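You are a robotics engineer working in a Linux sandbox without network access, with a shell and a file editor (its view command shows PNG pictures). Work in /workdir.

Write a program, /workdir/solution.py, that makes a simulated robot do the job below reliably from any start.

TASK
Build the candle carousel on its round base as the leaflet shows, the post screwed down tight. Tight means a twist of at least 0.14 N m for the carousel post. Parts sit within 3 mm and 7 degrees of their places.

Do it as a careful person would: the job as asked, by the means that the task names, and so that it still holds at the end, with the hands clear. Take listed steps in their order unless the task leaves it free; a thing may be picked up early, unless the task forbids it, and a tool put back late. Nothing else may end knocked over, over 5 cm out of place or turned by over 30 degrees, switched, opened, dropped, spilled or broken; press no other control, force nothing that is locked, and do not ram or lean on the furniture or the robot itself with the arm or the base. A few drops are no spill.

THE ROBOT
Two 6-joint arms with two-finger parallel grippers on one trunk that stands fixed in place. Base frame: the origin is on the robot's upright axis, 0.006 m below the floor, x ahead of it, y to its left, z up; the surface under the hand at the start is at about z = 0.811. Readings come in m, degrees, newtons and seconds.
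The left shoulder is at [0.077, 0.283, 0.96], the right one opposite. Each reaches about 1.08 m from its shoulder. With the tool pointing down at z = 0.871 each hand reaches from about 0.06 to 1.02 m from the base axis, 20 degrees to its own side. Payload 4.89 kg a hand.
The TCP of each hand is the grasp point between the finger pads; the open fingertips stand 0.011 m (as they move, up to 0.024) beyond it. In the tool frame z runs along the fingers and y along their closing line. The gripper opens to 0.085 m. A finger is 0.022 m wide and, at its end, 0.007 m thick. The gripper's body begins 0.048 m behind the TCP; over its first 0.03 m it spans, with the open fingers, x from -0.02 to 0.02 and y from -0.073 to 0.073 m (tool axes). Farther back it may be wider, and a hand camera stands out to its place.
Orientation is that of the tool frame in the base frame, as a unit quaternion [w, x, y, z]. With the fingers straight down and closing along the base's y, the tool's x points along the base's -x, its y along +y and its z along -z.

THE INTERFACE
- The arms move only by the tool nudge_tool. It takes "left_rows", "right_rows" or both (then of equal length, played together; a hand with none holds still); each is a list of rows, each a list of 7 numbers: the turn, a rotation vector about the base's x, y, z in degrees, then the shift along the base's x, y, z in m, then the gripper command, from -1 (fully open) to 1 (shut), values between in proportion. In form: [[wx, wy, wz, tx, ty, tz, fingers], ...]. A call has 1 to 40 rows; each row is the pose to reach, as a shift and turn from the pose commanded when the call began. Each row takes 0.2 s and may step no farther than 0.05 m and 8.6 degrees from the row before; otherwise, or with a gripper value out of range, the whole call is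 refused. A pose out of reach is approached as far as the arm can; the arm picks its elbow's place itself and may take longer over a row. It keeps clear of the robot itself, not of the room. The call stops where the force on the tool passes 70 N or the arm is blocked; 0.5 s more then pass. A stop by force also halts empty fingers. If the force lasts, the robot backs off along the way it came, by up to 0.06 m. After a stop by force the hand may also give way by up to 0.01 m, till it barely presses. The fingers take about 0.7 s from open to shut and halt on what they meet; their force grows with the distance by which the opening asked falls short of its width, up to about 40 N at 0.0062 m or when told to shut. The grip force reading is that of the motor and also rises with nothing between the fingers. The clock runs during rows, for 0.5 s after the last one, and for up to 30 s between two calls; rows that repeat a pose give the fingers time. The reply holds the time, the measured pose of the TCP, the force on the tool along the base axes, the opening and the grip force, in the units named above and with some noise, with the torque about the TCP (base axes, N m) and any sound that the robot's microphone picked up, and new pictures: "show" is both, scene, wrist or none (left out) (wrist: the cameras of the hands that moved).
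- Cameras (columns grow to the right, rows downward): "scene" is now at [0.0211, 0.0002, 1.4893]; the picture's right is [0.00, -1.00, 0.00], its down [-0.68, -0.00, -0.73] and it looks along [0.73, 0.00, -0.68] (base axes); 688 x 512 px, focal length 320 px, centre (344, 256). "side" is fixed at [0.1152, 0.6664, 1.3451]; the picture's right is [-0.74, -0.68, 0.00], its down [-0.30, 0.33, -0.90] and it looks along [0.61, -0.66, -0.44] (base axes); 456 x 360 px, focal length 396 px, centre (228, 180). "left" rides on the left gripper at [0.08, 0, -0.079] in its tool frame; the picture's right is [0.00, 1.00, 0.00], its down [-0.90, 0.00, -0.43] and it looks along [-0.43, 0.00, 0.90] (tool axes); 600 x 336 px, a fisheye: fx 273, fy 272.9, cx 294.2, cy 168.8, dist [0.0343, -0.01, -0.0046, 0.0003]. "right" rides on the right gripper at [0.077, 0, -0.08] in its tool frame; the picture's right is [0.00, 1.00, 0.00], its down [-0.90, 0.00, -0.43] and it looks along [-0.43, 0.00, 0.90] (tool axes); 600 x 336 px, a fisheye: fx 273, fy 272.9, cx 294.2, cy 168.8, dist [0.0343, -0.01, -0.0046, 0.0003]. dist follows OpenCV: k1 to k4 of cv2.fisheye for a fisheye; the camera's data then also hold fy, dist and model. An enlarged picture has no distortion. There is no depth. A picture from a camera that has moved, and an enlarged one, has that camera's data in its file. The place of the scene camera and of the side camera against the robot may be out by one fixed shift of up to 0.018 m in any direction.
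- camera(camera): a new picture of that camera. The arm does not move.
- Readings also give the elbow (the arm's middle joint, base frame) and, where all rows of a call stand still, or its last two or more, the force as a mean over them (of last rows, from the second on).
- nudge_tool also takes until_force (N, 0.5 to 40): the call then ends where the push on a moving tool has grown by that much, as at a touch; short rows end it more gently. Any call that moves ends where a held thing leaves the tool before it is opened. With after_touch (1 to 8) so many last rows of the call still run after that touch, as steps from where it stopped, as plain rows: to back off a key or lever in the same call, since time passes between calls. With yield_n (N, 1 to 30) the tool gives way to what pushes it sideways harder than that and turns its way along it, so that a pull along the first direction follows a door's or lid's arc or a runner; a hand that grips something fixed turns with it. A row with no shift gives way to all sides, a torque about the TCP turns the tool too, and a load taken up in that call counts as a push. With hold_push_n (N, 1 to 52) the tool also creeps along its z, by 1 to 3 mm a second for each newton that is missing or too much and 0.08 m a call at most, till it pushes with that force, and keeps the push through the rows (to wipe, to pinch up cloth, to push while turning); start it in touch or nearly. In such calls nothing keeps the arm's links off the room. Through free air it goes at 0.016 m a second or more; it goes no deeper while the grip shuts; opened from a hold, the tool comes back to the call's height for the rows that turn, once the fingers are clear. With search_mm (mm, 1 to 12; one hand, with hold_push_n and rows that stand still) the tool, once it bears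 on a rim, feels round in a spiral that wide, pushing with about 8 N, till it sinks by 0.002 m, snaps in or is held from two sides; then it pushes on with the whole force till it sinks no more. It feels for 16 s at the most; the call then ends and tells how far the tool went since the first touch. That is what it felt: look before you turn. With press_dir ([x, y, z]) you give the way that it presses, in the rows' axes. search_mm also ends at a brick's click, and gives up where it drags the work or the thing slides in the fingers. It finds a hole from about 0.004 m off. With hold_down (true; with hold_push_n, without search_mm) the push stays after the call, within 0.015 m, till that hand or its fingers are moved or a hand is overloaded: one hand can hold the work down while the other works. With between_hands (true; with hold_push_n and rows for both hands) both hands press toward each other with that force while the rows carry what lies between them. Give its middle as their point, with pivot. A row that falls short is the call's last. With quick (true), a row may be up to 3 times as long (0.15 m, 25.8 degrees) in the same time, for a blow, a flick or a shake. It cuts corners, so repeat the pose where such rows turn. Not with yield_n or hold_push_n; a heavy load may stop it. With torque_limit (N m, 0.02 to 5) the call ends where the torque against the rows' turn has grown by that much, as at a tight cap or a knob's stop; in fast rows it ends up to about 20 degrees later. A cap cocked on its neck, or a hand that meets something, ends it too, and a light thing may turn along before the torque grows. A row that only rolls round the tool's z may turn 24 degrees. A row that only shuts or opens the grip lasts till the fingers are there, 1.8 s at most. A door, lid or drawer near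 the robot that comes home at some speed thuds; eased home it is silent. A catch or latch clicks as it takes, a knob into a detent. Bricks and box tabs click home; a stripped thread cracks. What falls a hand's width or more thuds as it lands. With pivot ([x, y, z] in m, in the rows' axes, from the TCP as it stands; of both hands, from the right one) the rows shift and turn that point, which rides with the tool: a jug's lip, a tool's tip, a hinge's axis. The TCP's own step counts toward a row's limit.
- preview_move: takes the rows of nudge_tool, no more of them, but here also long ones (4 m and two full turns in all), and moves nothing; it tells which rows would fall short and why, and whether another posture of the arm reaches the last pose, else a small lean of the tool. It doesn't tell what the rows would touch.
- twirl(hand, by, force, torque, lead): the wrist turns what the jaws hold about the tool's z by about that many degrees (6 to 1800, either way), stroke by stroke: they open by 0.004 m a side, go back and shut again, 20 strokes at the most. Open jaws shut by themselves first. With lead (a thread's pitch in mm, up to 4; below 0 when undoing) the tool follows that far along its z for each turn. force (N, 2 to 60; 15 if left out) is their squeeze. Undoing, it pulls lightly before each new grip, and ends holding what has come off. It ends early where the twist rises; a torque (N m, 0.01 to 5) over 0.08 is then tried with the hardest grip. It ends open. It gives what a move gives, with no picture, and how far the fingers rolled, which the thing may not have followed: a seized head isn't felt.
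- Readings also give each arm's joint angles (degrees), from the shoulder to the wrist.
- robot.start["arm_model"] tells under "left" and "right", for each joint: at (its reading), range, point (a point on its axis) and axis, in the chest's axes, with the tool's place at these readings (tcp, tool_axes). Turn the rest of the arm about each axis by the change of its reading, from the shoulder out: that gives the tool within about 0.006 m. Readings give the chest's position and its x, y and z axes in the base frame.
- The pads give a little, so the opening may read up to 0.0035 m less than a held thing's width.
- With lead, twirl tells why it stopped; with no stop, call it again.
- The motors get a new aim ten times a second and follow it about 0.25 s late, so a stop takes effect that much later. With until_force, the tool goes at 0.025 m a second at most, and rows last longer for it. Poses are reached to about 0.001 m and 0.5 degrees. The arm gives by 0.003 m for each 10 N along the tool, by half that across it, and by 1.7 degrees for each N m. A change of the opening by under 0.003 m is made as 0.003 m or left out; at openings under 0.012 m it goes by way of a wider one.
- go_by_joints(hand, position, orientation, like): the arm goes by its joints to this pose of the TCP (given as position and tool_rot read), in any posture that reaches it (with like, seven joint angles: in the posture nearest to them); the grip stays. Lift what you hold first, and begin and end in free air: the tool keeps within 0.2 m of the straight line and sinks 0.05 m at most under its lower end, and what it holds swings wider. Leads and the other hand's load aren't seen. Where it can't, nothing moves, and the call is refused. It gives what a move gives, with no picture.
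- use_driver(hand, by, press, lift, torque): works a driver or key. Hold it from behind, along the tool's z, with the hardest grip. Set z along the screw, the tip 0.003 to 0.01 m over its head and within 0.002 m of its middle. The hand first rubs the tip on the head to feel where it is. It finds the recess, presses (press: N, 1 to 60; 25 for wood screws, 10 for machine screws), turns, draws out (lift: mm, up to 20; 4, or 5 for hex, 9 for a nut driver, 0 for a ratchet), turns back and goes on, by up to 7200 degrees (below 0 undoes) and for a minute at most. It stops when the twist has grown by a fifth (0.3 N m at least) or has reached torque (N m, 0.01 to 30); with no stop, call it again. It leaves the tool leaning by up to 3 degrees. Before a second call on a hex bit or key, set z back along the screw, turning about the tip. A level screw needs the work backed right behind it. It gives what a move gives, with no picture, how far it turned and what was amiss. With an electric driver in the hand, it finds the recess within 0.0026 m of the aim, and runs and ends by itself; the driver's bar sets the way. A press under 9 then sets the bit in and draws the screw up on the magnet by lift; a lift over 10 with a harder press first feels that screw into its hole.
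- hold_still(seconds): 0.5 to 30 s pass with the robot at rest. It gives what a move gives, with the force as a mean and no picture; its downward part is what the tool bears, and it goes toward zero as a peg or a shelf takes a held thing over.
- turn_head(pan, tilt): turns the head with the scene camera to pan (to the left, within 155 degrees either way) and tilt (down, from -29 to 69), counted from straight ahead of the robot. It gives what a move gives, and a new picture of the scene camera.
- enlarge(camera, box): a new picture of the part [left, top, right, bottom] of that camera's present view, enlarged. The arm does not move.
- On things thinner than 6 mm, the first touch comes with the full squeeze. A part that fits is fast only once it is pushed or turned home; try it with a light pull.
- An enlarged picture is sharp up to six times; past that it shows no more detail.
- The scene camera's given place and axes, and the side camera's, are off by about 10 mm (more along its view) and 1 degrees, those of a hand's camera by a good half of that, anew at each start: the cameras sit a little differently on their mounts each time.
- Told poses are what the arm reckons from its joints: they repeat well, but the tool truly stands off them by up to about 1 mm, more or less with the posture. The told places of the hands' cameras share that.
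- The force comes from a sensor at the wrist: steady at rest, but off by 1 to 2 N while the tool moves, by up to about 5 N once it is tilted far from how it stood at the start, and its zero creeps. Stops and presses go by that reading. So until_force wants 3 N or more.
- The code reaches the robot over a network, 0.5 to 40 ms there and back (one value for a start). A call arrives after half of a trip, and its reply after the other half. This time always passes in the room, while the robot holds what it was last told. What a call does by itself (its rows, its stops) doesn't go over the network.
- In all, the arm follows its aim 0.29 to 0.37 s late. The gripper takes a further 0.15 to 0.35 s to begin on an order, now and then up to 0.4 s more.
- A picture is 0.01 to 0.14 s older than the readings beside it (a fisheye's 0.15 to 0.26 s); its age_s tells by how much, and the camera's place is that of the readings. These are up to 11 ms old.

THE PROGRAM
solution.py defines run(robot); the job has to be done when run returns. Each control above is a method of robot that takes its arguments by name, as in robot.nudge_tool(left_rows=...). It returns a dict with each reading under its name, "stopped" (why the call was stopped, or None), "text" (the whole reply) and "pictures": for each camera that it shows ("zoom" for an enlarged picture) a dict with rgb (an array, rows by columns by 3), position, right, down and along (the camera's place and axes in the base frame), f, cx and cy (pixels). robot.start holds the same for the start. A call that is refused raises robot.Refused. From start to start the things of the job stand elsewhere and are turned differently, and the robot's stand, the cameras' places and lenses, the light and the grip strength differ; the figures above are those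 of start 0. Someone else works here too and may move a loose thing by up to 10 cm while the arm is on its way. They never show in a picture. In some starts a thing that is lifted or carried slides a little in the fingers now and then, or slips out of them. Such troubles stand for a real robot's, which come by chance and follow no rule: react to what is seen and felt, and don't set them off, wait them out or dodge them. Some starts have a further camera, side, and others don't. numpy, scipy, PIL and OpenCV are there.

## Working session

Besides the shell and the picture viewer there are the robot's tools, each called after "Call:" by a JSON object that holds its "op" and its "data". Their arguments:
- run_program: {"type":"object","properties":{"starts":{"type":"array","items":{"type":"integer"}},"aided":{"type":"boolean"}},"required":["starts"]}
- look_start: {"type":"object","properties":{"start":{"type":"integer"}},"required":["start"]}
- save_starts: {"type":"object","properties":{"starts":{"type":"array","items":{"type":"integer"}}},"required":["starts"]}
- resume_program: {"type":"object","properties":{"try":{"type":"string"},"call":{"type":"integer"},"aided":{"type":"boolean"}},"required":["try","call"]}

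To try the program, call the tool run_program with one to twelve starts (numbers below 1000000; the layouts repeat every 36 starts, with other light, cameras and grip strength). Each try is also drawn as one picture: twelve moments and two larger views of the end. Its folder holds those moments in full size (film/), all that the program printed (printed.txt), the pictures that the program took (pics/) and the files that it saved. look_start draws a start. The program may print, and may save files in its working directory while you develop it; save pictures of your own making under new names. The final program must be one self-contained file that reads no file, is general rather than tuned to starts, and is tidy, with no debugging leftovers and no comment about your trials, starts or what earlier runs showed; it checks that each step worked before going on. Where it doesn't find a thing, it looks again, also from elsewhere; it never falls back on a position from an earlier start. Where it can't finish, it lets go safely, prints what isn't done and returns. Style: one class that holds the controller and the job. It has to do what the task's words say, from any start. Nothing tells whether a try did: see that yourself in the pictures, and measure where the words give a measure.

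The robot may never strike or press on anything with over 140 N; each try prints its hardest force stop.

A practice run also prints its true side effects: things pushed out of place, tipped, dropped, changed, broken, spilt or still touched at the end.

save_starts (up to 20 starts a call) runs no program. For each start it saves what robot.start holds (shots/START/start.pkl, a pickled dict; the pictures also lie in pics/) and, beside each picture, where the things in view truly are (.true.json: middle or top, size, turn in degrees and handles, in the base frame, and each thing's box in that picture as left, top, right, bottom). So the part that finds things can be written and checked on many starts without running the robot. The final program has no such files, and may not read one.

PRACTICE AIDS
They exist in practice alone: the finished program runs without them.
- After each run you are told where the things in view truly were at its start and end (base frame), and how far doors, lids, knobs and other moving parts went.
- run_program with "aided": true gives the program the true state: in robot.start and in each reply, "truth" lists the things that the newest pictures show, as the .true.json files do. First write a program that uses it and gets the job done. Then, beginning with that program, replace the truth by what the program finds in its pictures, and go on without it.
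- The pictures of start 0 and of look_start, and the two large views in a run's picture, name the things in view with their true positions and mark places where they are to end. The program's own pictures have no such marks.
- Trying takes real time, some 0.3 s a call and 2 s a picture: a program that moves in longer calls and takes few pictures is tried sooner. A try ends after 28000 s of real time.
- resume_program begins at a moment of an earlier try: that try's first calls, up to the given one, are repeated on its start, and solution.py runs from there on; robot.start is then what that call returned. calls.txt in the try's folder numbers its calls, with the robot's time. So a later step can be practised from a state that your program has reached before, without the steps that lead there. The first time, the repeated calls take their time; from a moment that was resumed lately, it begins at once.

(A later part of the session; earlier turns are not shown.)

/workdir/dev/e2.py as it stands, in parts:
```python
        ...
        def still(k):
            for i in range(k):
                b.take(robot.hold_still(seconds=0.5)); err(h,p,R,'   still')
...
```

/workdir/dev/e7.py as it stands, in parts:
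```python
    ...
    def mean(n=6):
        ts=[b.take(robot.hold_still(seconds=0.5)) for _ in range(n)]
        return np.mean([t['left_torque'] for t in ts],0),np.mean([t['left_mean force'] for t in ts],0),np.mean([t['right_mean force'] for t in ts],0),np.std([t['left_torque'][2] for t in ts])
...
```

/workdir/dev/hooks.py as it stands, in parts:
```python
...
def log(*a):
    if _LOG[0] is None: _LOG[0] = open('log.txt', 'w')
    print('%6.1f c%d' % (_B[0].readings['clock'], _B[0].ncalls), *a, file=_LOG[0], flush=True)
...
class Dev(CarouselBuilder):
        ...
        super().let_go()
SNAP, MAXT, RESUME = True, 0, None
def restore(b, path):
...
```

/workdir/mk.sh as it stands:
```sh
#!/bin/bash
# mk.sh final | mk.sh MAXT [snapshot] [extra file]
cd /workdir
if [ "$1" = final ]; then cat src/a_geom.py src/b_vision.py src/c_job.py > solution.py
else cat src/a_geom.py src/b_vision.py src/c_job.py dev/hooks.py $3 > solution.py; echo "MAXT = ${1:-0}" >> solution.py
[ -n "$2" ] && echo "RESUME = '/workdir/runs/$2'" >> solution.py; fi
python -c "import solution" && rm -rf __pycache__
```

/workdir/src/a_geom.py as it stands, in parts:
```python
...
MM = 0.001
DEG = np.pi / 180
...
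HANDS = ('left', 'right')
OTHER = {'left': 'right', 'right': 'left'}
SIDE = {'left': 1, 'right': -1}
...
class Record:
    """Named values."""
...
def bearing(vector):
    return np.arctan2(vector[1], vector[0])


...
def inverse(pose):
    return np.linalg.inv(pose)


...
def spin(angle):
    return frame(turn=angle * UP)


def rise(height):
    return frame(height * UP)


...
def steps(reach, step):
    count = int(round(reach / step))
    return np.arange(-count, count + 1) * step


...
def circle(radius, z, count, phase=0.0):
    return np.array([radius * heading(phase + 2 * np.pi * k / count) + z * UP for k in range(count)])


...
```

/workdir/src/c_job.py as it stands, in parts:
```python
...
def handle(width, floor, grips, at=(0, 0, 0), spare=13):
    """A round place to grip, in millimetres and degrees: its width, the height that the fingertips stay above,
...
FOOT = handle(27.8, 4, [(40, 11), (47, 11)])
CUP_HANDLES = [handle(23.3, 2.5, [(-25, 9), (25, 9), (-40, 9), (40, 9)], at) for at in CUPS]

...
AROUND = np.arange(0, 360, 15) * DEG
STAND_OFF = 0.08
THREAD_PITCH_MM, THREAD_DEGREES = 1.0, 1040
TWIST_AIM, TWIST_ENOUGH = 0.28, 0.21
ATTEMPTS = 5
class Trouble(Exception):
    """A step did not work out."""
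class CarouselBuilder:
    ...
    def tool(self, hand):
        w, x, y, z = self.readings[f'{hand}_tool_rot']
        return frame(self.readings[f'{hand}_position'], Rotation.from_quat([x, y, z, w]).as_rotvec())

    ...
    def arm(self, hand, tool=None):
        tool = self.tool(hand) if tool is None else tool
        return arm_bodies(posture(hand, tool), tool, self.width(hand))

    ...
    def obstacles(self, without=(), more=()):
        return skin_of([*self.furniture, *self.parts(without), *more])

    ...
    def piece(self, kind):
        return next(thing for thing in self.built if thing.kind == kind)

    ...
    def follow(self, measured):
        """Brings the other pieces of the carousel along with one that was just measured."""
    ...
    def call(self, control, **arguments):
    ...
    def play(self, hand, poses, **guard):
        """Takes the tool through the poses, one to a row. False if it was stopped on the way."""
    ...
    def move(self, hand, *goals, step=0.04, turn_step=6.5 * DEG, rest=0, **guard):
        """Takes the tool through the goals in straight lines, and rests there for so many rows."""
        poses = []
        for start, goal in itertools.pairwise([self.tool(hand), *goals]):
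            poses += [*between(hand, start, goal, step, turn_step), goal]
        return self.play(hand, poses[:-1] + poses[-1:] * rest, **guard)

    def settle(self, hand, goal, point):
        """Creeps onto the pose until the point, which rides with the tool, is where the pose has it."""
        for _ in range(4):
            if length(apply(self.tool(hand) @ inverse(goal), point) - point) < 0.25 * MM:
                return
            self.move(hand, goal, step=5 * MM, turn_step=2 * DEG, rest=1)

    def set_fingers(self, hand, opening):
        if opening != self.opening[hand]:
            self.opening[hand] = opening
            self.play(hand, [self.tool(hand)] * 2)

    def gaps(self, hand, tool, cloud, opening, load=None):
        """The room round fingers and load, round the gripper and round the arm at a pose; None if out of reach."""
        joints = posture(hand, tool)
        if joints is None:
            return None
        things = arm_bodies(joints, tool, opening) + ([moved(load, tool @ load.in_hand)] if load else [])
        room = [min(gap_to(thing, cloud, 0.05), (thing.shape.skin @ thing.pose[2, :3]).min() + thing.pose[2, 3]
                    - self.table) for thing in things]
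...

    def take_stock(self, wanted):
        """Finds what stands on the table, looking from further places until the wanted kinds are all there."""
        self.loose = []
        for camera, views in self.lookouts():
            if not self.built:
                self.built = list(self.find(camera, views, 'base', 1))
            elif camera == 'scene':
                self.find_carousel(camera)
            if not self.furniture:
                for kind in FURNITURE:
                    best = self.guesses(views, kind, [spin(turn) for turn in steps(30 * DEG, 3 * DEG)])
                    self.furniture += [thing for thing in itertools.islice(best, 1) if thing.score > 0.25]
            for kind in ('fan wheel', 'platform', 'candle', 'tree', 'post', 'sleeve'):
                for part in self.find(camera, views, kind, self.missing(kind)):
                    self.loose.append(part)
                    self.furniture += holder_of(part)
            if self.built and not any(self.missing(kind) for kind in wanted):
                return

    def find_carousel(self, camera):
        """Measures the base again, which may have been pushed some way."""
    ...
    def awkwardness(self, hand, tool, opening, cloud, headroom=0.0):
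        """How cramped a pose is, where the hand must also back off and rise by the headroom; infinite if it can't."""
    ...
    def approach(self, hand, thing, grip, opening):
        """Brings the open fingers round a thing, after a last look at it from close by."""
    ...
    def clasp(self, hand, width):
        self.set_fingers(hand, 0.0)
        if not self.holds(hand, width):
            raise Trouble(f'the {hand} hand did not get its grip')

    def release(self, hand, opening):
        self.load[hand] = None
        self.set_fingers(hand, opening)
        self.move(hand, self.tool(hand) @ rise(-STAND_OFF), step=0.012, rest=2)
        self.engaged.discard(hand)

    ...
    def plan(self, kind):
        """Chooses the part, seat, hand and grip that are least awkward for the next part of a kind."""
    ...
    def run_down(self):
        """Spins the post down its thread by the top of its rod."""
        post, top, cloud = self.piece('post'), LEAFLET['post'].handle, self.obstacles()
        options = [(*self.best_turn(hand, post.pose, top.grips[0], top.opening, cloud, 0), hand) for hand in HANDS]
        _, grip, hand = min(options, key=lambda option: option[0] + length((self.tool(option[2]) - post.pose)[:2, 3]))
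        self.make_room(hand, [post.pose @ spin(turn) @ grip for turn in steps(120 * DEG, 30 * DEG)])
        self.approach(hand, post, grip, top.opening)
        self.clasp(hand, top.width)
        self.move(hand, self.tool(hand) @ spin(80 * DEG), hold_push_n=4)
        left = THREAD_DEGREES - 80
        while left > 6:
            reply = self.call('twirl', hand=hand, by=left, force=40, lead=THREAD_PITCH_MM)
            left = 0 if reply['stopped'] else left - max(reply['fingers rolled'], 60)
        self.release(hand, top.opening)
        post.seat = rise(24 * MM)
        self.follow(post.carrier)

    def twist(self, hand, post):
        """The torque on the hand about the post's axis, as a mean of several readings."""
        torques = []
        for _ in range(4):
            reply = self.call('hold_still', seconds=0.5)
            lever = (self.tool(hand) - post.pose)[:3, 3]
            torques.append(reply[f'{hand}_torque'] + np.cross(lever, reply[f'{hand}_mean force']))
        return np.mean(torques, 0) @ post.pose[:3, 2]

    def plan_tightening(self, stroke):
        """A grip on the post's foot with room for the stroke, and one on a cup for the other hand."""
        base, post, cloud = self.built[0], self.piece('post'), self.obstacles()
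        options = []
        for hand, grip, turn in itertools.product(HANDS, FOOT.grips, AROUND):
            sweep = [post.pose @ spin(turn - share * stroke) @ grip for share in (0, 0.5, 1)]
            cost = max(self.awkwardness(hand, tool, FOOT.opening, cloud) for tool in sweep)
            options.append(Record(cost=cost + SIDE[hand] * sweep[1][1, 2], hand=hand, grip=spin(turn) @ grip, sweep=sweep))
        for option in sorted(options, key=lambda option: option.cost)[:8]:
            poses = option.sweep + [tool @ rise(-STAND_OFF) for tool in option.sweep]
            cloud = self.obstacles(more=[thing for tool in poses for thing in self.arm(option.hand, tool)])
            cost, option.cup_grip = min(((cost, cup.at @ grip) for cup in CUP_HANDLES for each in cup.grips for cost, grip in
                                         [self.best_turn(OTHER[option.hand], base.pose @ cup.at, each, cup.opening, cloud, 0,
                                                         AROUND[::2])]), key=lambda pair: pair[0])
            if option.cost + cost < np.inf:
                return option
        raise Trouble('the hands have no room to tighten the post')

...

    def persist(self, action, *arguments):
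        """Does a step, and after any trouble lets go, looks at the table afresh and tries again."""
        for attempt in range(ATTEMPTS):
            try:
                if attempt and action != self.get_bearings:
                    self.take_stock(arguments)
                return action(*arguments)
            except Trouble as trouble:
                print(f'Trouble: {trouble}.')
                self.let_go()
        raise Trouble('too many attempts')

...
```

Call:
{"op": "run_program", "data": {"starts": [0,1], "aided": true}}

```text
start 0: the program ran to its end; ended at 230 s after 99 calls; force stops 0; side effects: none; picture: runs/014_start0/film.png
truly, at the start (base frame, m): carousel base middle [0.599, 0.04, 0.831], turned -179.0 degrees; carousel platform middle [0.614, -0.373, 0.822], turned 175.0 degrees; toy fir tree middle [0.568, 0.252, 0.843], turned 154.0 degrees; toy fir tree middle [0.631, 0.194, 0.843], turned -139.0 degrees; toy fir tree middle [0.753, 0.296, 0.841], turned -76.0 degrees; carousel sleeve middle [0.827, 0.136, 0.866], turned -90.0 degrees; carousel fan wheel middle [0.607, -0.186, 0.831], turned -93.0 degrees; short red candle middle [0.827, 0.336, 0.855], turned -90.0 degrees; short red candle middle [0.827, 0.286, 0.855], turned -90.0 degrees; short red candle middle [0.827, 0.236, 0.855], turned -90.0 degrees; short red candle middle [0.827, 0.186, 0.855], turned -90.0 degrees; carousel post middle [0.768, 0.422, 0.903], turned -72.0 degrees; slow waltzes record middle [0.593, 0.429, 0.812], turned 3.0 degrees; candle carousel leaflet middle [0.813, -0.122, 0.943], turned -89.0 degrees; harbor songs record middle [0.603, 0.229, 0.812], turned 33.0 degrees; tonearm middle [0.697, 0.625, 0.922], turned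 to 0.0 degrees (shut 0.0, open 39.0)
truly, at the end (base frame, m): carousel base middle [0.597, 0.042, 0.831], turned 162.0 degrees; carousel platform middle [0.614, -0.373, 0.822], turned 175.0 degrees; toy fir tree middle [0.568, 0.252, 0.843], turned 154.0 degrees; toy fir tree middle [0.631, 0.194, 0.843], turned -139.0 degrees; toy fir tree middle [0.753, 0.296, 0.841], turned -76.0 degrees; carousel sleeve middle [0.827, 0.136, 0.866], turned -90.0 degrees; carousel fan wheel middle [0.607, -0.186, 0.831], turned -93.0 degrees; short red candle middle [0.827, 0.336, 0.855], turned -90.0 degrees; short red candle middle [0.827, 0.286, 0.855], turned -90.0 degrees; short red candle middle [0.827, 0.236, 0.855], turned -90.0 degrees; short red candle middle [0.827, 0.186, 0.855], turned -90.0 degrees; carousel post middle [0.597, 0.042, 0.927], turned -71.0 degrees; harbor songs record middle [0.603, 0.229, 0.812], turned 33.0 degrees; candle block middle [0.827, 0.236, 0.823], turned -90.0 degrees; slow waltzes record middle [0.593, 0.429, 0.812], turned 3.0 degrees; candle carousel leaflet middle [0.813, -0.122, 0.943], turned -89.0 degrees
truly, parts that move: tonearm turns from 0 (shut) to 39 (open) degrees: 0 at the start, 0 to 0 on the way, 0 at the end; tonearm needle slides from 0 (shut) to 12 (open) mm: 0.1 at the start, 0.1 to 0.1 on the way, 0.1 at the end; record player volume knob turns from 0 (shut) to 200 (open) degrees: 0 at the start, 0 to 0 on the way, 0 at the end; sideboard top right drawer slides from 0 (shut) to 290 (open) mm: 0 at the start, 0 to 0 on the way, 0 at the end
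Trouble: the base has been moved.
ABORT
2 built; troubles 1

start 1: the program ran to its end; ended at 308 s after 152 calls; force stops 0; side effects: cc base is still touched; picture: runs/014_start1/film.png
truly, at the start (base frame, m): carousel base middle [0.62, 0.036, 0.834], turned -107.0 degrees; carousel platform middle [0.628, -0.358, 0.824], turned 106.0 degrees; toy fir tree middle [0.835, 0.143, 0.843], turned -24.0 degrees; toy fir tree middle [0.661, 0.371, 0.845], turned -45.0 degrees; toy fir tree middle [0.652, 0.187, 0.845], turned -84.0 degrees; carousel sleeve middle [0.848, 0.211, 0.868], turned -88.0 degrees; carousel fan wheel middle [0.659, -0.188, 0.833], turned -103.0 degrees; short red candle middle [0.842, 0.411, 0.857], turned -88.0 degrees; short red candle middle [0.844, 0.361, 0.857], turned -88.0 degrees; short red candle middle [0.845, 0.311, 0.857], turned -88.0 degrees; short red candle middle [0.846, 0.261, 0.857], turned -88.0 degrees; carousel post middle [0.76, 0.38, 0.906], turned -91.0 degrees; tonearm needle middle [0.572, 0.606, 0.918], slid to 0.0001 (shut 0.0, open 0.012); tonearm middle [0.715, 0.618, 0.925], turned to 0.0 degrees (shut 0.0, open 39.0); slow waltzes record middle [0.615, 0.41, 0.814], turned 0.0 degrees; record player volume knob middle [0.5, 0.617, 0.849], turned to 0.0 degrees (shut 0.0, open 200.0)
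truly, at the end (base frame, m): carousel base middle [0.617, 0.04, 0.834], turned -126.0 degrees; carousel platform middle [0.628, -0.358, 0.824], turned 106.0 degrees; toy fir tree middle [0.835, 0.143, 0.843], turned -24.0 degrees; toy fir tree middle [0.661, 0.371, 0.845], turned -45.0 degrees; toy fir tree middle [0.652, 0.187, 0.845], turned -84.0 degrees; carousel sleeve middle [0.848, 0.211, 0.868], turned -88.0 degrees; carousel fan wheel middle [0.659, -0.188, 0.833], turned -103.0 degrees; short red candle middle [0.842, 0.411, 0.857], turned -88.0 degrees; short red candle middle [0.844, 0.361, 0.857], turned -88.0 degrees; short red candle middle [0.845, 0.311, 0.857], turned -88.0 degrees; short red candle middle [0.846, 0.261, 0.857], turned -88.0 degrees; carousel post middle [0.617, 0.04, 0.93], turned -141.0 degrees; harbor songs record middle [0.639, 0.218, 0.814], turned 35.0 degrees; sideboard top right drawer middle [0.672, -0.075, 0.662], slid to 0.0 (shut 0.0, open 0.29); candle carousel leaflet middle [0.866, -0.122, 0.946], turned -84.0 degrees; slow waltzes record middle [0.615, 0.41, 0.814], turned 0.0 degrees
truly, parts that move: tonearm needle slides from 0 (shut) to 12 (open) mm: 0.1 at the start, 0.1 to 0.1 on the way, 0.1 at the end; tonearm turns from 0 (shut) to 39 (open) degrees: 0 at the start, 0 to 0 on the way, 0 at the end; record player volume knob turns from 0 (shut) to 200 (open) degrees: 0 at the start, 0 to 0 on the way, 0 at the end; record player speed switch turns from 0 (shut) to 50 (open) degrees: -0 at the start, -0 to -0 on the way, -0 at the end; sideboard top right drawer slides from 0 (shut) to 290 (open) mm: 0 at the start, 0 to 0 on the way, 0 at the end
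Trouble: the post does not come tight.
ABORT
2 built; troubles 1
```

```bash
cd /workdir && for s in 0 1; do grep -A29 twirl runs/014_start$s/log.txt | grep -v route| cut -c1-110 | tr -s ' '; done; ls runs/014_start0/*.pkl runs/014_start1/*.pkl | tr '\n' ' '
```

```text
 196.2 c88 twirl 950.0 6 [ 597. 43. 1010.] lean 0@3 cam@6
 209.4 c89 twirl 10.0 1 [ 597. 43. 1011.] lean 1@-8 cam@57
 213.4 c91 STEP 3 tighten ()
 228.8 c96 fit o054 base [596.5 42.2 810.1] t[ 0.1 -0.1] y7 share 0.40 col 0.93
 228.8 c98 fit o055 base [596.6 42.2 810. ] t[0.1 0. ] y-18 share 0.79 col 0.83
 228.8 c98 TROUBLE <run_path>.Trouble: the base has been moved
 228.8 c99 END real 203 cpu 32 ['base', 'post']
 190.1 c86 twirl 960.0 6 [ 619. 37. 1013.] lean 1@14 cam@8
 194.0 c88 STEP 3 tighten ()
 209.3 c93 fit o055 base [618.5 37.3 812.8] t[ 0.1 -0.1] y66 share 0.81 col 0.94
 223.6 c100 fit o056 base [617.9 37.2 812.1] t[0.1 0. ] y66 share 0.75 col 0.77
 231.8 c104 clasp right w 27.7 of 27.8 28.8 [1.7, -1.3, 1.4]
 245.3 c109 TWIST 0.317 [612. 31. 865.] lean 40@-138 cam@-139
 250.8 c114 TWIST 0.214 [612. 31. 865.] lean 40@-138 cam@-139
 255.3 c116 clasp right w 28.1 of 27.8 29.1 [-0.5, -0.4, 1.5]
 262.5 c117 ! nudge_tool stopped in row 19 (right hand): the torque grew by the amount asked; the commanded
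 266.5 c121 TWIST 0.122 [614. 31. 866.] lean 40@-110 cam@-110
 272.0 c126 TWIST 0.128 [614. 31. 866.] lean 40@-110 cam@-110
 275.3 c128 clasp right w 27.7 of 27.8 28.9 [-0.8, -0.8, 1.1]
 282.6 c129 ! nudge_tool stopped in row 22 (right hand): the torque grew by the amount asked; the commanded
 286.6 c133 TWIST 0.106 [614. 30. 865.] lean 40@-114 cam@-114
 292.3 c138 TWIST 0.156 [614. 30. 865.] lean 40@-114 cam@-114
 296.1 c140 clasp right w 28.1 of 27.8 28.3 [0.2, -0.9, 1.7]
 297.7 c141 ! nudge_tool stopped in row 4 (right hand): the torque grew by the amount asked; the commanded 
 301.7 c145 TWIST -0.008 [618. 30. 865.] lean 40@-87 cam@-87
 307.2 c150 TWIST 0.090 [618. 30. 866.] lean 40@-87 cam@-87
 308.1 c151 TROUBLE <run_path>.Trouble: the post does not come tight
 308.1 c152 END real 279 cpu 31 ['base', 'post']
runs/014_start0/snap2.pkl runs/014_start0/snap53.pkl runs/014_start0/snap80.pkl runs/014_start0/snap91.pkl runs/014_start0/snap98.pkl runs/014_start1/snap151.pkl runs/014_start1/snap2.pkl runs/014_start1/snap53.pkl runs/014_start1/snap78.pkl runs/014_start1/snap88.pkl 
```

```bash
cd /workdir && python - <<'EOF'
p='src/c_job.py'; s=open(p).read()
a=s.index("    def twist(self"); b=s.index("    def plan_tightening(")
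s=s[:a]+'''    def twist(self, hand):
        """The clockwise moment about the post of the force on a hand that stands still."""
        post = self.piece('post').pose
        force = self.readings.get(f'{hand}_mean force', self.readings[f'{hand}_wrist_force'])
        return -np.cross((self.tool(hand) @ rise(0.015) - post)[:3, 3], force) @ post[:3, 2]

'''+s[b:]
a=s.index("        for _ in range(4):\n            self.clasp(hand, FOOT.width)"); b=s.index("    def persist(")
s=s[:a]+'''        for _ in range(4):
            self.call('hold_still', seconds=1)
            slack, twist, turned_by = self.twist(helper), 0.0, 0.0
            self.clasp(hand, FOOT.width)
            while twist < TWIST_AIM and turned_by < stroke - 3 * DEG:
                turn = (8 if twist < TWIST_AIM / 4 else 3) * DEG
                self.move(hand, post.pose @ spin(-turn) @ inverse(post.pose) @ self.tool(hand), turn_step=3 * DEG, rest=4)
                twist, turned_by = self.twist(helper) - slack, turned_by + turn
            self.set_fingers(hand, FOOT.opening)
            if twist >= TWIST_AIM:
                self.release(hand, FOOT.opening)
                self.release(helper, cup.opening)
                return
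            self.play(hand, [post.pose @ spin(-turn) @ plan.grip for turn in np.linspace(turned_by, 0, 11)])
        raise Trouble('the post does not come tight')

'''+s[b:]
s=s.replace("""        post.seat = rise(24 * MM)
        self.follow(post.carrier)
""","""        post.seat = rise(24 * MM)
        self.follow(post.carrier)
        self.find_carousel(hand)
""")
s=s.replace("1.0, 1040","1.0, 1020").replace("TWIST_AIM, TWIST_ENOUGH = 0.28, 0.21","TWIST_AIM = 0.25").replace("while left > 6:","while left > 30:")
open(p,'w').write(s)
p='dev/hooks.py'; s=open(p).read()
a=s.index("    def twist("); b=s.index("    def take_stock(")
s=s[:a]+'''    def twist(self, hand):
        r = super().twist(hand); y = ''
        if YAWS:
            self.ncalls += 1; T = {t['name']: t['yaw'] for t in self.robot.camera(camera=hand).get('truth', []) if 'yaw' in t}
            y = (T.get('carousel post', 0) - T.get('carousel base', 0)) % 360, T.get('carousel base')
        log('  TWIST %.3f' % r, 'Tz', [self.readings[h+'_torque'][2] for h in (hand, OTHER[hand])], 'Fz', self.readings[OTHER[hand]+'_mean force'][2], '@%.0f' % (bearing(self.tool(OTHER[hand])[:3,0])/DEG), y); return r
'''+s[b:]
s=s.replace("SNAP, MAXT, RESUME = True, 0, None","SNAP, MAXT, RESUME, YAWS = True, 0, None, False")
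open(p,'w').write(s)
EOF
cat > dev/x.py <<'EOF'
YAWS=True; TWIST_AIM=0.6
def _stop(self,*a):
    if self.done==3 and self.readings['clock']>290: raise SystemError
    return Dev._sf(self,*a)
Dev._sf=Dev.set_fingers; Dev.set_fingers=_stop
EOF
./mk.sh 0 014_start1/snap88.pkl dev/x.py
```

```text
(no output)
```

Call:
{"op": "resume_program", "data": {"try": "014_start1", "call": 88, "aided": true}}

```text
start 1: the program ran to its end; ended at 303 s after 78 calls; force stops 0; side effects: cc post is still touched; picture: runs/015_start1/film.png
truly, at the start (base frame, m): carousel base middle [0.62, 0.036, 0.834], turned -107.0 degrees; carousel platform middle [0.628, -0.358, 0.824], turned 106.0 degrees; toy fir tree middle [0.835, 0.143, 0.843], turned -24.0 degrees; toy fir tree middle [0.661, 0.371, 0.845], turned -45.0 degrees; toy fir tree middle [0.652, 0.187, 0.845], turned -84.0 degrees; carousel sleeve middle [0.848, 0.211, 0.868], turned -88.0 degrees; carousel fan wheel middle [0.659, -0.188, 0.833], turned -103.0 degrees; short red candle middle [0.842, 0.411, 0.857], turned -88.0 degrees; short red candle middle [0.844, 0.361, 0.857], turned -88.0 degrees; short red candle middle [0.845, 0.311, 0.857], turned -88.0 degrees; short red candle middle [0.846, 0.261, 0.857], turned -88.0 degrees; carousel post middle [0.76, 0.38, 0.906], turned -91.0 degrees; tonearm needle middle [0.572, 0.606, 0.918], slid to 0.0001 (shut 0.0, open 0.012); tonearm middle [0.715, 0.618, 0.925], turned to 0.0 degrees (shut 0.0, open 39.0); slow waltzes record middle [0.615, 0.41, 0.814], turned 0.0 degrees; record player volume knob middle [0.5, 0.617, 0.849], turned to 0.0 degrees (shut 0.0, open 200.0)
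truly, at the end (base frame, m): carousel base middle [0.623, 0.039, 0.834], turned -147.0 degrees; carousel platform middle [0.628, -0.358, 0.824], turned 106.0 degrees; toy fir tree middle [0.835, 0.143, 0.843], turned -24.0 degrees; toy fir tree middle [0.661, 0.371, 0.845], turned -45.0 degrees; toy fir tree middle [0.652, 0.187, 0.845], turned -84.0 degrees; carousel sleeve middle [0.848, 0.211, 0.868], turned -88.0 degrees; carousel fan wheel middle [0.659, -0.188, 0.833], turned -103.0 degrees; short red candle middle [0.842, 0.411, 0.857], turned -88.0 degrees; short red candle middle [0.844, 0.361, 0.857], turned -88.0 degrees; short red candle middle [0.845, 0.311, 0.857], turned -88.0 degrees; short red candle middle [0.846, 0.261, 0.857], turned -88.0 degrees; carousel post middle [0.623, 0.039, 0.93], turned -162.0 degrees; harbor songs record middle [0.639, 0.218, 0.814], turned 35.0 degrees; sideboard top right drawer middle [0.672, -0.075, 0.662], slid to 0.0 (shut 0.0, open 0.29); candle carousel leaflet middle [0.866, -0.122, 0.946], turned -84.0 degrees; slow waltzes record middle [0.615, 0.41, 0.814], turned 0.0 degrees
truly, parts that move: tonearm needle slides from 0 (shut) to 12 (open) mm: 0.1 at the start, 0.1 to 0.1 on the way, 0.1 at the end; tonearm turns from 0 (shut) to 39 (open) degrees: 0 at the start, 0 to 0 on the way, 0 at the end; record player volume knob turns from 0 (shut) to 200 (open) degrees: 0 at the start, 0 to 0 on the way, 0 at the end; record player speed switch turns from 0 (shut) to 50 (open) degrees: -0 at the start, -0 to -0 on the way, -0 at the end; sideboard top right drawer slides from 0 (shut) to 290 (open) mm: 0 at the start, 0 to 0 on the way, 0 at the end
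ABORT
2 built; troubles 0
```

```bash
cd /workdir && grep -E "TWIST|!|clasp" runs/015_start1/log.txt | cut -c13-110 | tr -s ' ' | sed 's/TWIST//' | paste - - 
```

```text
  0.052 Tz [-0.13, 0.07] Fz 1.53 @-84 (49.0, -114.0)	 clasp right w 27.7 of 27.8 28.9 [1.0, -0.4, 1.5]
  0.054 Tz [-0.1, 0.12] Fz 1.13 @-92 (41.0, -114.0)	  0.049 Tz [-0.09, 0.12] Fz 1.47 @-100 (34.0, -114.0)
  0.049 Tz [-0.1, 0.17] Fz 1.32 @-108 (26.0, -114.0)	  0.048 Tz [-0.1, 0.18] Fz 1.37 @-116 (18.0, -114.0)
  0.050 Tz [-0.13, 0.18] Fz 1.33 @-124 (10.0, -114.0)	  0.051 Tz [-0.09, 0.25] Fz 1.92 @-132 (2.0, -114.0)
  0.051 Tz [-0.11, 0.38] Fz 1.87 @-139 (356.0, -115.0)	  0.048 Tz [-0.12, 0.07] Fz 0.93 @-84 (355.0, -115.0)
 clasp right w 28.1 of 27.8 29.0 [0.3, -0.9, 1.3]	  0.081 Tz [-0.11, 0.2] Fz 1.12 @-91 (356.0, -116.0)
  0.093 Tz [-0.12, 0.31] Fz 1.36 @-99 (351.0, -117.0)	  0.170 Tz [-0.1, 0.31] Fz 1.38 @-107 (346.0, -119.0)
  0.236 Tz [-0.08, 0.48] Fz 1.68 @-115 (345.0, -122.0)	  0.230 Tz [-0.11, 0.45] Fz 1.71 @-118 (345.0, -122.0)
  0.215 Tz [-0.11, 0.49] Fz 1.38 @-121 (345.0, -123.0)	  0.244 Tz [-0.07, 0.44] Fz 1.91 @-124 (344.0, -123.0)
  0.250 Tz [-0.09, 0.46] Fz 1.49 @-128 (344.0, -123.0)	  0.259 Tz [-0.08, 0.44] Fz 1.71 @-130 (344.0, -124.0)
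  0.270 Tz [-0.09, 0.43] Fz 2.55 @-133 (344.0, -124.0)	  0.259 Tz [-0.1, 0.5] Fz 1.83 @-136 (345.0, -125.0)
  0.050 Tz [-0.1, 0.07] Fz 1.02 @-84 (344.0, -124.0)	 clasp right w 28.1 of 27.8 28.6 [-2.4, -1.4, 1.1]
  0.153 Tz [-0.09, 0.25] Fz 1.46 @-92 (344.0, -126.0)	  0.115 Tz [-0.11, 0.34] Fz 2.03 @-100 (344.0, -127.0)
  0.134 Tz [-0.1, 0.43] Fz 3.62 @-108 (344.0, -129.0)	  0.037 Tz [-0.07, 0.22] Fz 4.14 @-116 (344.0, -130.0)
  0.043 Tz [-0.1, 0.47] Fz 4.32 @-124 (345.0, -133.0)	  0.046 Tz [-0.09, 0.33] Fz 2.07 @-132 (344.0, -139.0)
  0.045 Tz [-0.1, 0.33] Fz 1.76 @-140 (345.0, -147.0)	
```

```bash
cd /workdir && python - <<'EOF'
p='src/c_job.py'; s=open(p).read()
a=s.index("    def twist(self"); b=s.index("    def persist(")
s=s[:a]+'''    def moment(self, hand, count=1):
        """The torque on the hand about the post's axis, as a mean of so many readings."""
        post = self.piece('post').pose
        replies = [self.readings, *(self.call('hold_still', seconds=0.5) for _ in range(count - 1))]
        return np.mean([reply[f'{hand}_torque'] + np.cross((self.tool(hand) - post)[:3, 3], reply[f'{hand}_wrist_force'])
                        for reply in replies], 0) @ post[:3, 2]

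    def plan_tightening(self):
        """A grip on the post's foot with room for a stroke, and a place for the other hand to hold the base down."""
        base, post, cloud = self.built[0], self.piece('post'), self.obstacles()
        options = []
        for hand, grip, turn in itertools.product(HANDS, FOOT.grips, AROUND):
            sweep = [post.pose @ spin(turn + share * STROKE) @ grip for share in (0, 0.5, 1)]
            cost = max(self.awkwardness(hand, tool, FOOT.opening, cloud) for tool in sweep)
            options.append(Record(cost=cost + SIDE[hand] * sweep[1][1, 2], hand=hand, grip=spin(turn) @ grip, sweep=sweep))
        for option in sorted(options, key=lambda option: option.cost)[:8]:
            poses = option.sweep + [tool @ rise(-STAND_OFF) for tool in option.sweep]
            cloud = self.obstacles(more=[thing for tool in poses for thing in self.arm(option.hand, tool)])
            holds = [spot.at @ spin(turn) @ grip for spot in HOLD_SPOTS for grip in spot.grips for turn in AROUND[::2]]
            costs = [self.awkwardness(OTHER[option.hand], base.pose @ hold, 0.0, cloud) for hold in holds]
            if option.cost + min(costs) < np.inf:
                return option.hand, option.grip, holds[int(np.argmin(costs))]
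        raise Trouble('the hands have no room to tighten the post')

    def stroke(self, hand, grip):
        """Winds back, grips the foot and turns it in small steps. Gives the twist that it ended with."""
        post = self.piece('post').pose
        turns = np.linspace(STROKE, 0, 11)
        self.move(hand, post @ grip, rest=2)
        idle_at_end = self.moment(hand, 2)
        self.play(hand, [post @ spin(turn) @ grip for turn in (*turns[::-1], STROKE, STROKE)])
        idle = np.linspace(self.moment(hand, 2), idle_at_end, len(turns))
        self.clasp(hand, FOOT.width)
        for turn, zero in zip(turns[1:], idle[1:]):
            self.move(hand, post @ spin(turn) @ grip, turn_step=3 * DEG, rest=2)
            if self.moment(hand) - zero > TWIST_LIMIT:
                break
        loaded = self.moment(hand, 4)
        self.set_fingers(hand, FOOT.opening)
        return loaded - self.moment(hand, 4)

    def tighten(self):
        """Turns the post by its thick foot, with the base held down, until the twist is ample or grows no more."""
        hand, grip, hold = self.plan_tightening()
        helper, twists = OTHER[hand], [0.0]
        self.approach(helper, self.built[0], hold, 0.0)
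        self.play(helper, [self.tool(helper)] * 8, hold_push_n=18, hold_down=True, press_dir=[0, 0, -1])
        self.approach(hand, self.piece('post'), grip, FOOT.opening)
        while twists[-1] < TWIST_AMPLE and min(twists[-2:]) < TWIST_ENOUGH:
            if len(twists) > 4:
                raise Trouble('the post does not come tight')
            twists.append(self.stroke(hand, grip))
        self.release(hand, FOOT.opening)
        self.release(helper, 0.0)

'''+s[b:]
s=s.replace("TWIST_AIM = 0.25","STROKE, TWIST_ENOUGH, TWIST_AMPLE, TWIST_LIMIT = 60 * DEG, 0.16, 0.25, 0.32")
a=s.index("CUP_HANDLES"); b=s.index("\n",a)
s=s[:a]+"HOLD_SPOTS = [handle(0, 3, [(15, 0), (28, 0)], at, spare=0) for at in circle(62, 24, 4)]"+s[b:]
open(p,'w').write(s)
p='dev/hooks.py'; s=open(p).read()
a=s.index("    def twist("); b=s.index("    def take_stock(")
s=s[:a]+'''    def moment(self, hand, count=1):
        r = super().moment(hand, count); _LAST.setdefault('m', []).append(r); return r
    def stroke(self, hand, grip):
        _LAST['m'] = []; r = super().stroke(hand, grip); y = ''
        if 'truth' in self.robot.start:
            self.ncalls += 1; T = {t['name']: t['yaw'] for t in self.robot.camera(camera=hand).get('truth', []) if 'yaw' in t}
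            y = (T.get('carousel post', 0) - T.get('carousel base', 0)) % 360, T.get('carousel base')
        m = _LAST['m']; log('  TWIST %.3f' % r, np.array(m[2:-2]) - np.linspace(m[1], m[0], 11)[1:len(m)-3], y, self.readings[OTHER[hand]+'_wrist_force']); return r
'''+s[b:]
open(p,'w').write(s)
EOF
cat > dev/lg.sh <<'EOF'
#!/bin/bash
# condensed log
grep -v -E "route|fit o" /workdir/runs/$1/log.txt | cut -c1-${2:-170} | tr -s ' '
EOF
chmod +x dev/lg.sh; ./mk.sh 0 014_start1/snap88.pkl
```

```text
(no output)
```

Call:
{"op": "resume_program", "data": {"try": "014_start1", "call": 88, "aided": true}}

```text
start 1: the program ran to its end; ended at 798 s after 361 calls; force stops 0; side effects: none; picture: runs/016_start1/film.png
truly, at the start (base frame, m): carousel base middle [0.62, 0.036, 0.834], turned -107.0 degrees; carousel platform middle [0.628, -0.358, 0.824], turned 106.0 degrees; toy fir tree middle [0.835, 0.143, 0.843], turned -24.0 degrees; toy fir tree middle [0.661, 0.371, 0.845], turned -45.0 degrees; toy fir tree middle [0.652, 0.187, 0.845], turned -84.0 degrees; carousel sleeve middle [0.848, 0.211, 0.868], turned -88.0 degrees; carousel fan wheel middle [0.659, -0.188, 0.833], turned -103.0 degrees; short red candle middle [0.842, 0.411, 0.857], turned -88.0 degrees; short red candle middle [0.844, 0.361, 0.857], turned -88.0 degrees; short red candle middle [0.845, 0.311, 0.857], turned -88.0 degrees; short red candle middle [0.846, 0.261, 0.857], turned -88.0 degrees; carousel post middle [0.76, 0.38, 0.906], turned -91.0 degrees; tonearm needle middle [0.572, 0.606, 0.918], slid to 0.0001 (shut 0.0, open 0.012); tonearm middle [0.715, 0.618, 0.925], turned to 0.0 degrees (shut 0.0, open 39.0); slow waltzes record middle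 [0.615, 0.41, 0.814], turned 0.0 degrees; record player volume knob middle [0.5, 0.617, 0.849], turned to 0.0 degrees (shut 0.0, open 200.0)
truly, at the end (base frame, m): carousel base middle [0.619, 0.037, 0.834], turned -115.0 degrees; carousel platform middle [0.619, 0.037, 0.878], turned 115.0 degrees; toy fir tree middle [0.593, 0.054, 0.903], turned 60.0 degrees; toy fir tree middle [0.647, 0.05, 0.903], turned 175.0 degrees; toy fir tree middle [0.616, 0.006, 0.903], turned -28.0 degrees; carousel sleeve middle [0.619, 0.037, 0.938], turned -81.0 degrees; carousel fan wheel middle [0.671, -0.285, 0.833], turned -103.0 degrees; short red candle middle [0.596, 0.1, 0.875], turned -159.0 degrees; short red candle middle [0.556, 0.014, 0.875], turned -114.0 degrees; short red candle middle [0.682, 0.06, 0.875], turned 97.0 degrees; short red candle middle [0.642, -0.026, 0.875], turned -23.0 degrees; carousel post middle [0.619, 0.037, 0.93], turned -130.0 degrees; harbor songs record middle [0.639, 0.218, 0.814], turned 35.0 degrees; candle carousel leaflet middle [0.866, -0.122, 0.946], turned -84.0 degrees; sideboard top right drawer middle [0.672, -0.075, 0.662], slid to 0.0 (shut 0.0, open 0.29); handset middle [0.798, -0.476, 0.879], turned -85.0 degrees
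truly, parts that move: tonearm needle slides from 0 (shut) to 12 (open) mm: 0.1 at the start, 0.1 to 0.1 on the way, 0.1 at the end; tonearm turns from 0 (shut) to 39 (open) degrees: 0 at the start, 0 to 0 on the way, 0 at the end; record player volume knob turns from 0 (shut) to 200 (open) degrees: 0 at the start, 0 to 0 on the way, 0 at the end; sideboard top right drawer slides from 0 (shut) to 290 (open) mm: 0 at the start, 0 to 0 on the way, 0 at the end; sideboard top left drawer slides from 0 (shut) to 290 (open) mm: 0 at the start, 0 to 0 on the way, 0 at the end
Trouble: the right hand did not get its grip.
ABORT
11 built; troubles 1
```

```bash
cd /workdir && dev/lg.sh 016_start1
```

```text
 194.0 c88 STEP 3 tighten ()
 233.3 c107 clasp right w 27.7 of 27.8 28.6 [-5.3, -2.4, 2.9]
 257.9 c125 TWIST 0.179 [ 0.01 0.01 -0. -0.02 0.06 0.03 0.07 0.05 0.18 0.23] (356.0, -115.0) [-2.0, 3.2, 17.5]
 266.1 c130 clasp right w 27.7 of 27.8 29.0 [-2.1, -1.6, 0.8]
 290.3 c148 TWIST 0.113 [ 0.16 0.24 0.21 0.12 0.27 0.23 0.19 0.01 -0.02 0.13] (345.0, -115.0) [0.9, 2.1, 18.8]
 298.5 c153 clasp right w 28.1 of 27.8 28.8 [-0.1, -1.9, 1.0]
 313.1 c165 TWIST 0.291 [0.16 0.17 0.15 0.35] (345.0, -115.0) [1.1, 2.2, 18.7]
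 318.0 c167 STEP 4 add ('platform',)
 318.0 c167 PLAN platform right cost 1.75 take [ 621. -360. 846.] lean 38@-152 cam@-152 cpu 0.3
 336.3 c175 clasp right w 17.5 of 18.0 28.5 [-0.7, -1.9, 1.9]
 347.5 c181 COMPARE platform held off [ 1.2 -0.3 172.7] t[-0. -0.5] y-39 inhand change [1.2 1.6 0.8] t[ 0.1 -0.7] y-9
 355.2 c187 COMPARE platform held off [ -0.6 0.4 158.1] t[0.3 0.1] y-39 inhand change [ 0.2 -0.1 -0.5] t[ 0.1 -0. ] y-0
 376.7 c195 LOWER platform bears at -0.6 [-0.2 0.1 -0.6] t[ 0.3 -0. ] y-39 [0.5, -1.9, 3.0] True
 380.6 c199 COMPARE platform FREE off [-0.3 0.5 -0.1] t[-0. 0.1] y-39 inhand change [-0.3 -0.4 0.3] t[-0.3 -0.2] y-0
 380.6 c199 STEP 5 add ('tree',)
 380.6 c199 PLAN tree left cost 1.08 take [645. 187. 845.] lean 30@-178 cam@-177 cpu 1.8
 399.6 c207 clasp left w 26.9 of 26.8 29.0 [0.1, -1.0, 0.6]
 414.5 c213 COMPARE tree held off [ 0.3 0.2 28.8] t[ 0.4 -0.2] y30 inhand change [ 0.4 -0.1 -1. ] t[ 0.5 -0.2] y-0
 419.7 c219 COMPARE tree held off [-0.1 -0.2 12.8] t[0. 0.4] y30 inhand change [-0.1 0.1 0.3] t[0.1 0.1] y-0
 429.1 c224 LOWER tree bears at -0.2 [-0.5 0.4 -0.2] t[ 0.2 -0.2] y30 [-0.9, -1.5, 1.2] True
 433.1 c228 COMPARE tree FREE off [ 0.1 -0.6 -0.2] t[0.2 0.4] y30 inhand change [ 0.2 -1. 0.1] t[0.2 0.5] y-0
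 433.1 c228 STEP 6 add ('tree',)
 433.1 c228 PLAN tree left cost 1.53 take [657. 372. 842.] lean 30@-175 cam@-176 cpu 1.0
 451.3 c235 clasp left w 26.5 of 26.8 28.9 [-0.1, -0.4, 0.1]
 465.1 c241 COMPARE tree held off [ 0.8 0.4 30.4] t[ 0.7 -0.3] y-165 inhand change [ 0.1 -0.5 0.5] t[-0.7 0.4] y0
 470.4 c247 COMPARE tree held off [-0.2 -0.2 12.2] t[ 0.4 -0.1] y-165 inhand change [ 0.3 -0.2 -0.2] t[-0.2 -0.1] y-0
 479.8 c252 LOWER tree bears at -0.6 [-0.2 -0.7 -0.6] t[0. 0.1] y-165 [0.7, 0.3, 2.4] True
 483.7 c256 COMPARE tree FREE off [-0. -0.4 -0.2] t[-0.1 -0.2] y-165 inhand change [-0.4 0.2 0.6] t[0.3 0.2] y-0
 483.7 c256 STEP 7 add ('tree',)
 483.7 c256 PLAN tree left cost 4.57 take [837. 147. 843.] lean 18@67 cam@66 cpu 0.5
 499.3 c263 clasp left w 26.9 of 26.8 28.9 [0.8, 0.1, 0.8]
 509.6 c268 COMPARE tree held off [ 0.2 0.7 30.9] t[-0.2 -0.1] y60 inhand change [ 0. -0.3 -0.1] t[-0.2 -0. ] y-0
 514.9 c274 COMPARE tree held off [ 1. 0.2 12.4] t[-0.3 -0. ] y60 inhand change [0.4 0.1 0.3] t[0. 0.1] y-0
 524.3 c279 LOWER tree bears at -0.2 [-0.1 -0.2 -0.2] t[-0.1 0.1] y60 [0.4, 0.2, 0.8] True
 528.2 c283 COMPARE tree FREE off [-2. -1.4 -0.1] t[-0. -0.1] y63 inhand change [-0. 0.2 -0.1] t[-0.2 0. ] y0
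 528.2 c283 STEP 8 add ('sleeve',)
 528.2 c283 PLAN sleeve left cost 1.13 take [837. 212. 919.] lean 40@167 cam@167 cpu 0.2
 541.2 c290 clasp left w 16.4 of 16.9 28.7 [0.3, 1.0, -0.6]
 546.8 c294 COMPARE sleeve held off [ -1.1 -0.2 151.9] t[-0.1 -0.6] y-60 inhand change [ 0.4 -0.9 -0.2] t[ 0.2 -0.1] y0
 552.4 c300 COMPARE sleeve held off [ -0.1 -0.1 136.1] t[0.2 0.2] y-60 inhand change [ 0.2 -0.1 -0.1] t[-0.1 -0.1] y-0
 567.8 c304 LOWER sleeve bears at -0.7 [-0.2 -0.5 -0.7] t[-0. 0.2] y-60 [0.9, 0.1, 1.0] True
 571.9 c308 COMPARE sleeve FREE off [-0. -0. -0.4] t[-0.1 0.1] y-60 inhand change [-0.5 -0. -0.2] t[ 0. -0.1] y-0
 571.9 c308 STEP 9 add ('candle',)
 571.9 c308 PLAN candle left cost 1.20 take [843. 258. 891.] lean 15@-149 cam@-149 cpu 1.5
 586.9 c315 clasp left w 16.0 of 15.8 29.4 [-0.4, -0.7, 0.6]
 599.8 c321 COMPARE candle held off [ 1.7 1.4 37. ] t[-1.8 -0.7] y-0 inhand change [1.1 1.2 0.1] t[-1.3 -0.5] y-0
 606.2 c328 COMPARE candle held off [-0.9 -0.1 19.2] t[-0.3 -0. ] y-0 inhand change [ 0.1 -0.5 -0.3] t[0.1 0.1] y-0
 617.8 c335 LOWER candle bears at -1.4 [ 0. 0.2 -1.4] t[-0.1 -0.4] y-0 [0.0, -1.5, 1.1] True
 621.7 c339 COMPARE candle FREE off [-0.2 0.4 -0.4] t[0.3 0.1] y-0 inhand change [-0.3 0.4 1.1] t[0.3 0.5] y-0
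 621.7 c339 STEP 10 add ('candle',)
 621.7 c339 PLAN candle left cost 1.27 take [843. 309. 890.] lean 15@-144 cam@-145 cpu 1.2
 636.4 c345 clasp left w 16.0 of 15.8 27.9 [0.5, -0.9, 1.6]
 653.9 c352 COMPARE candle held off [-0. 0.2 37.4] t[ 0.4 -0.8] y120 inhand change [0.3 0.1 0.9] t[-0.8 -0.2] y0
 659.3 c358 COMPARE candle held off [-0.1 -0. 19.8] t[-0. 0.1] y120 inhand change [-0.2 -0.1 0.1] t[0.2 0.1] y-0
 666.4 c363 LOWER candle bears at 16.0 [ 0.2 -0.5 16. ] t[-0. 0.1] y120 [0.3, 0.1, 1.5] True
 667.9 c366 COMPARE candle held off [-0.1 -0.5 24.6] t[0. 0.1] y120 inhand change [-0.1 -0.2 -0.3] t[-0. -0.] y-0
 675.2 c371 LOWER candle bears at 15.5 [ 0.6 -0.2 15.5] t[0. 0.1] y120 [0.9, -0.5, 0.5] True
 676.7 c374 COMPARE candle held off [-0.5 0.1 25.1] t[ 0.3 -0.4] y120 inhand change [-0. 0.3 0.1] t[-0.1 -0.2] y-0
 688.0 c381 LOWER candle bears at -0.6 [-0.2 -0. -0.6] t[ 0.1 -0. ] y120 [0.8, 0.6, 1.1] True
 691.9 c385 COMPARE candle FREE off [ 0.4 -0. -0.2] t[-0.4 0.1] y120 inhand change [-0.4 -0.4 0.2] t[0.4 0.3] y-0
 691.9 c385 STEP 11 add ('candle',)
 691.9 c385 PLAN candle left cost 0.67 take [838. 358. 892.] lean 15@-164 cam@-165 cpu 0.4
 707.4 c392 clasp left w 15.6 of 15.8 28.4 [0.8, -0.7, 0.4]
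 721.7 c398 COMPARE candle held off [ 0.9 -0.2 37.6] t[-0.4 1.6] y-90 inhand change [ 0. -0.1 0.9] t[-1.3 -0.3] y-0
 727.1 c404 COMPARE candle held off [-0.1 -0.3 19.9] t[ 0.4 -0.6] y-90 inhand change [ 0.1 0.1 -0.1] t[0.4 0.1] y-0
 738.0 c411 LOWER candle bears at -0.2 [-0. -0.1 -0.2] t[-0.1 0.2] y-90 [0.8, -0.3, 0.6] True
 741.9 c415 COMPARE candle FREE off [-0.2 0.3 -0.2] t[-0.2 0.2] y-90 inhand change [-0.5 -0.2 0.2] t[-0. -0.] y-0
 741.9 c415 STEP 12 add ('candle',)
 741.9 c415 PLAN candle left cost 0.65 take [839. 410. 890.] lean 15@-168 cam@-169 cpu 0.2
 755.1 c421 clasp left w 15.6 of 15.8 28.9 [0.7, -0.9, 0.6]
 767.1 c427 COMPARE candle held off [ 0.1 0. 37.2] t[1.2 0.8] y-135 inhand change [-0.1 0. 0.8] t[-1.2 0.1] y-0
 772.6 c433 COMPARE candle held off [ 0.2 -0.2 20.1] t[-0.1 -0.5] y-135 inhand change [-0.1 -0.1 -0.3] t[ 0.2 -0. ] y-0
 780.4 c437 LOWER candle bears at -0.7 [ 0.2 0.2 -0.7] t[ 0.3 -0.2] y-135 [0.7, 0.1, 1.4] True
 784.4 c441 COMPARE candle FREE off [ 0.5 0.4 -0.6] t[-0.1 -0.1] y-135 inhand change [-0.4 0. 0.4] t[ 0.2 -0.3] y0
 784.4 c441 STEP 13 add ('fan wheel',)
 784.4 c441 PLAN fan wheel right cost 0.35 take [ 660. -187. 859.] lean 0@3 cam@-177 cpu 0.2
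 797.8 c448 clasp right w 0.0 of 17.8 21.8 [-0.2, 0.5, 0.9]
 797.8 c448 TROUBLE <run_path>.Trouble: the right hand did not get its grip
 797.8 c449 END real 550 cpu 35 ['base', 'post', 'platform', 'tree', 'tree', 'tree', 'sleeve', 'candle', 'candle', 'candle', 'candle']
```

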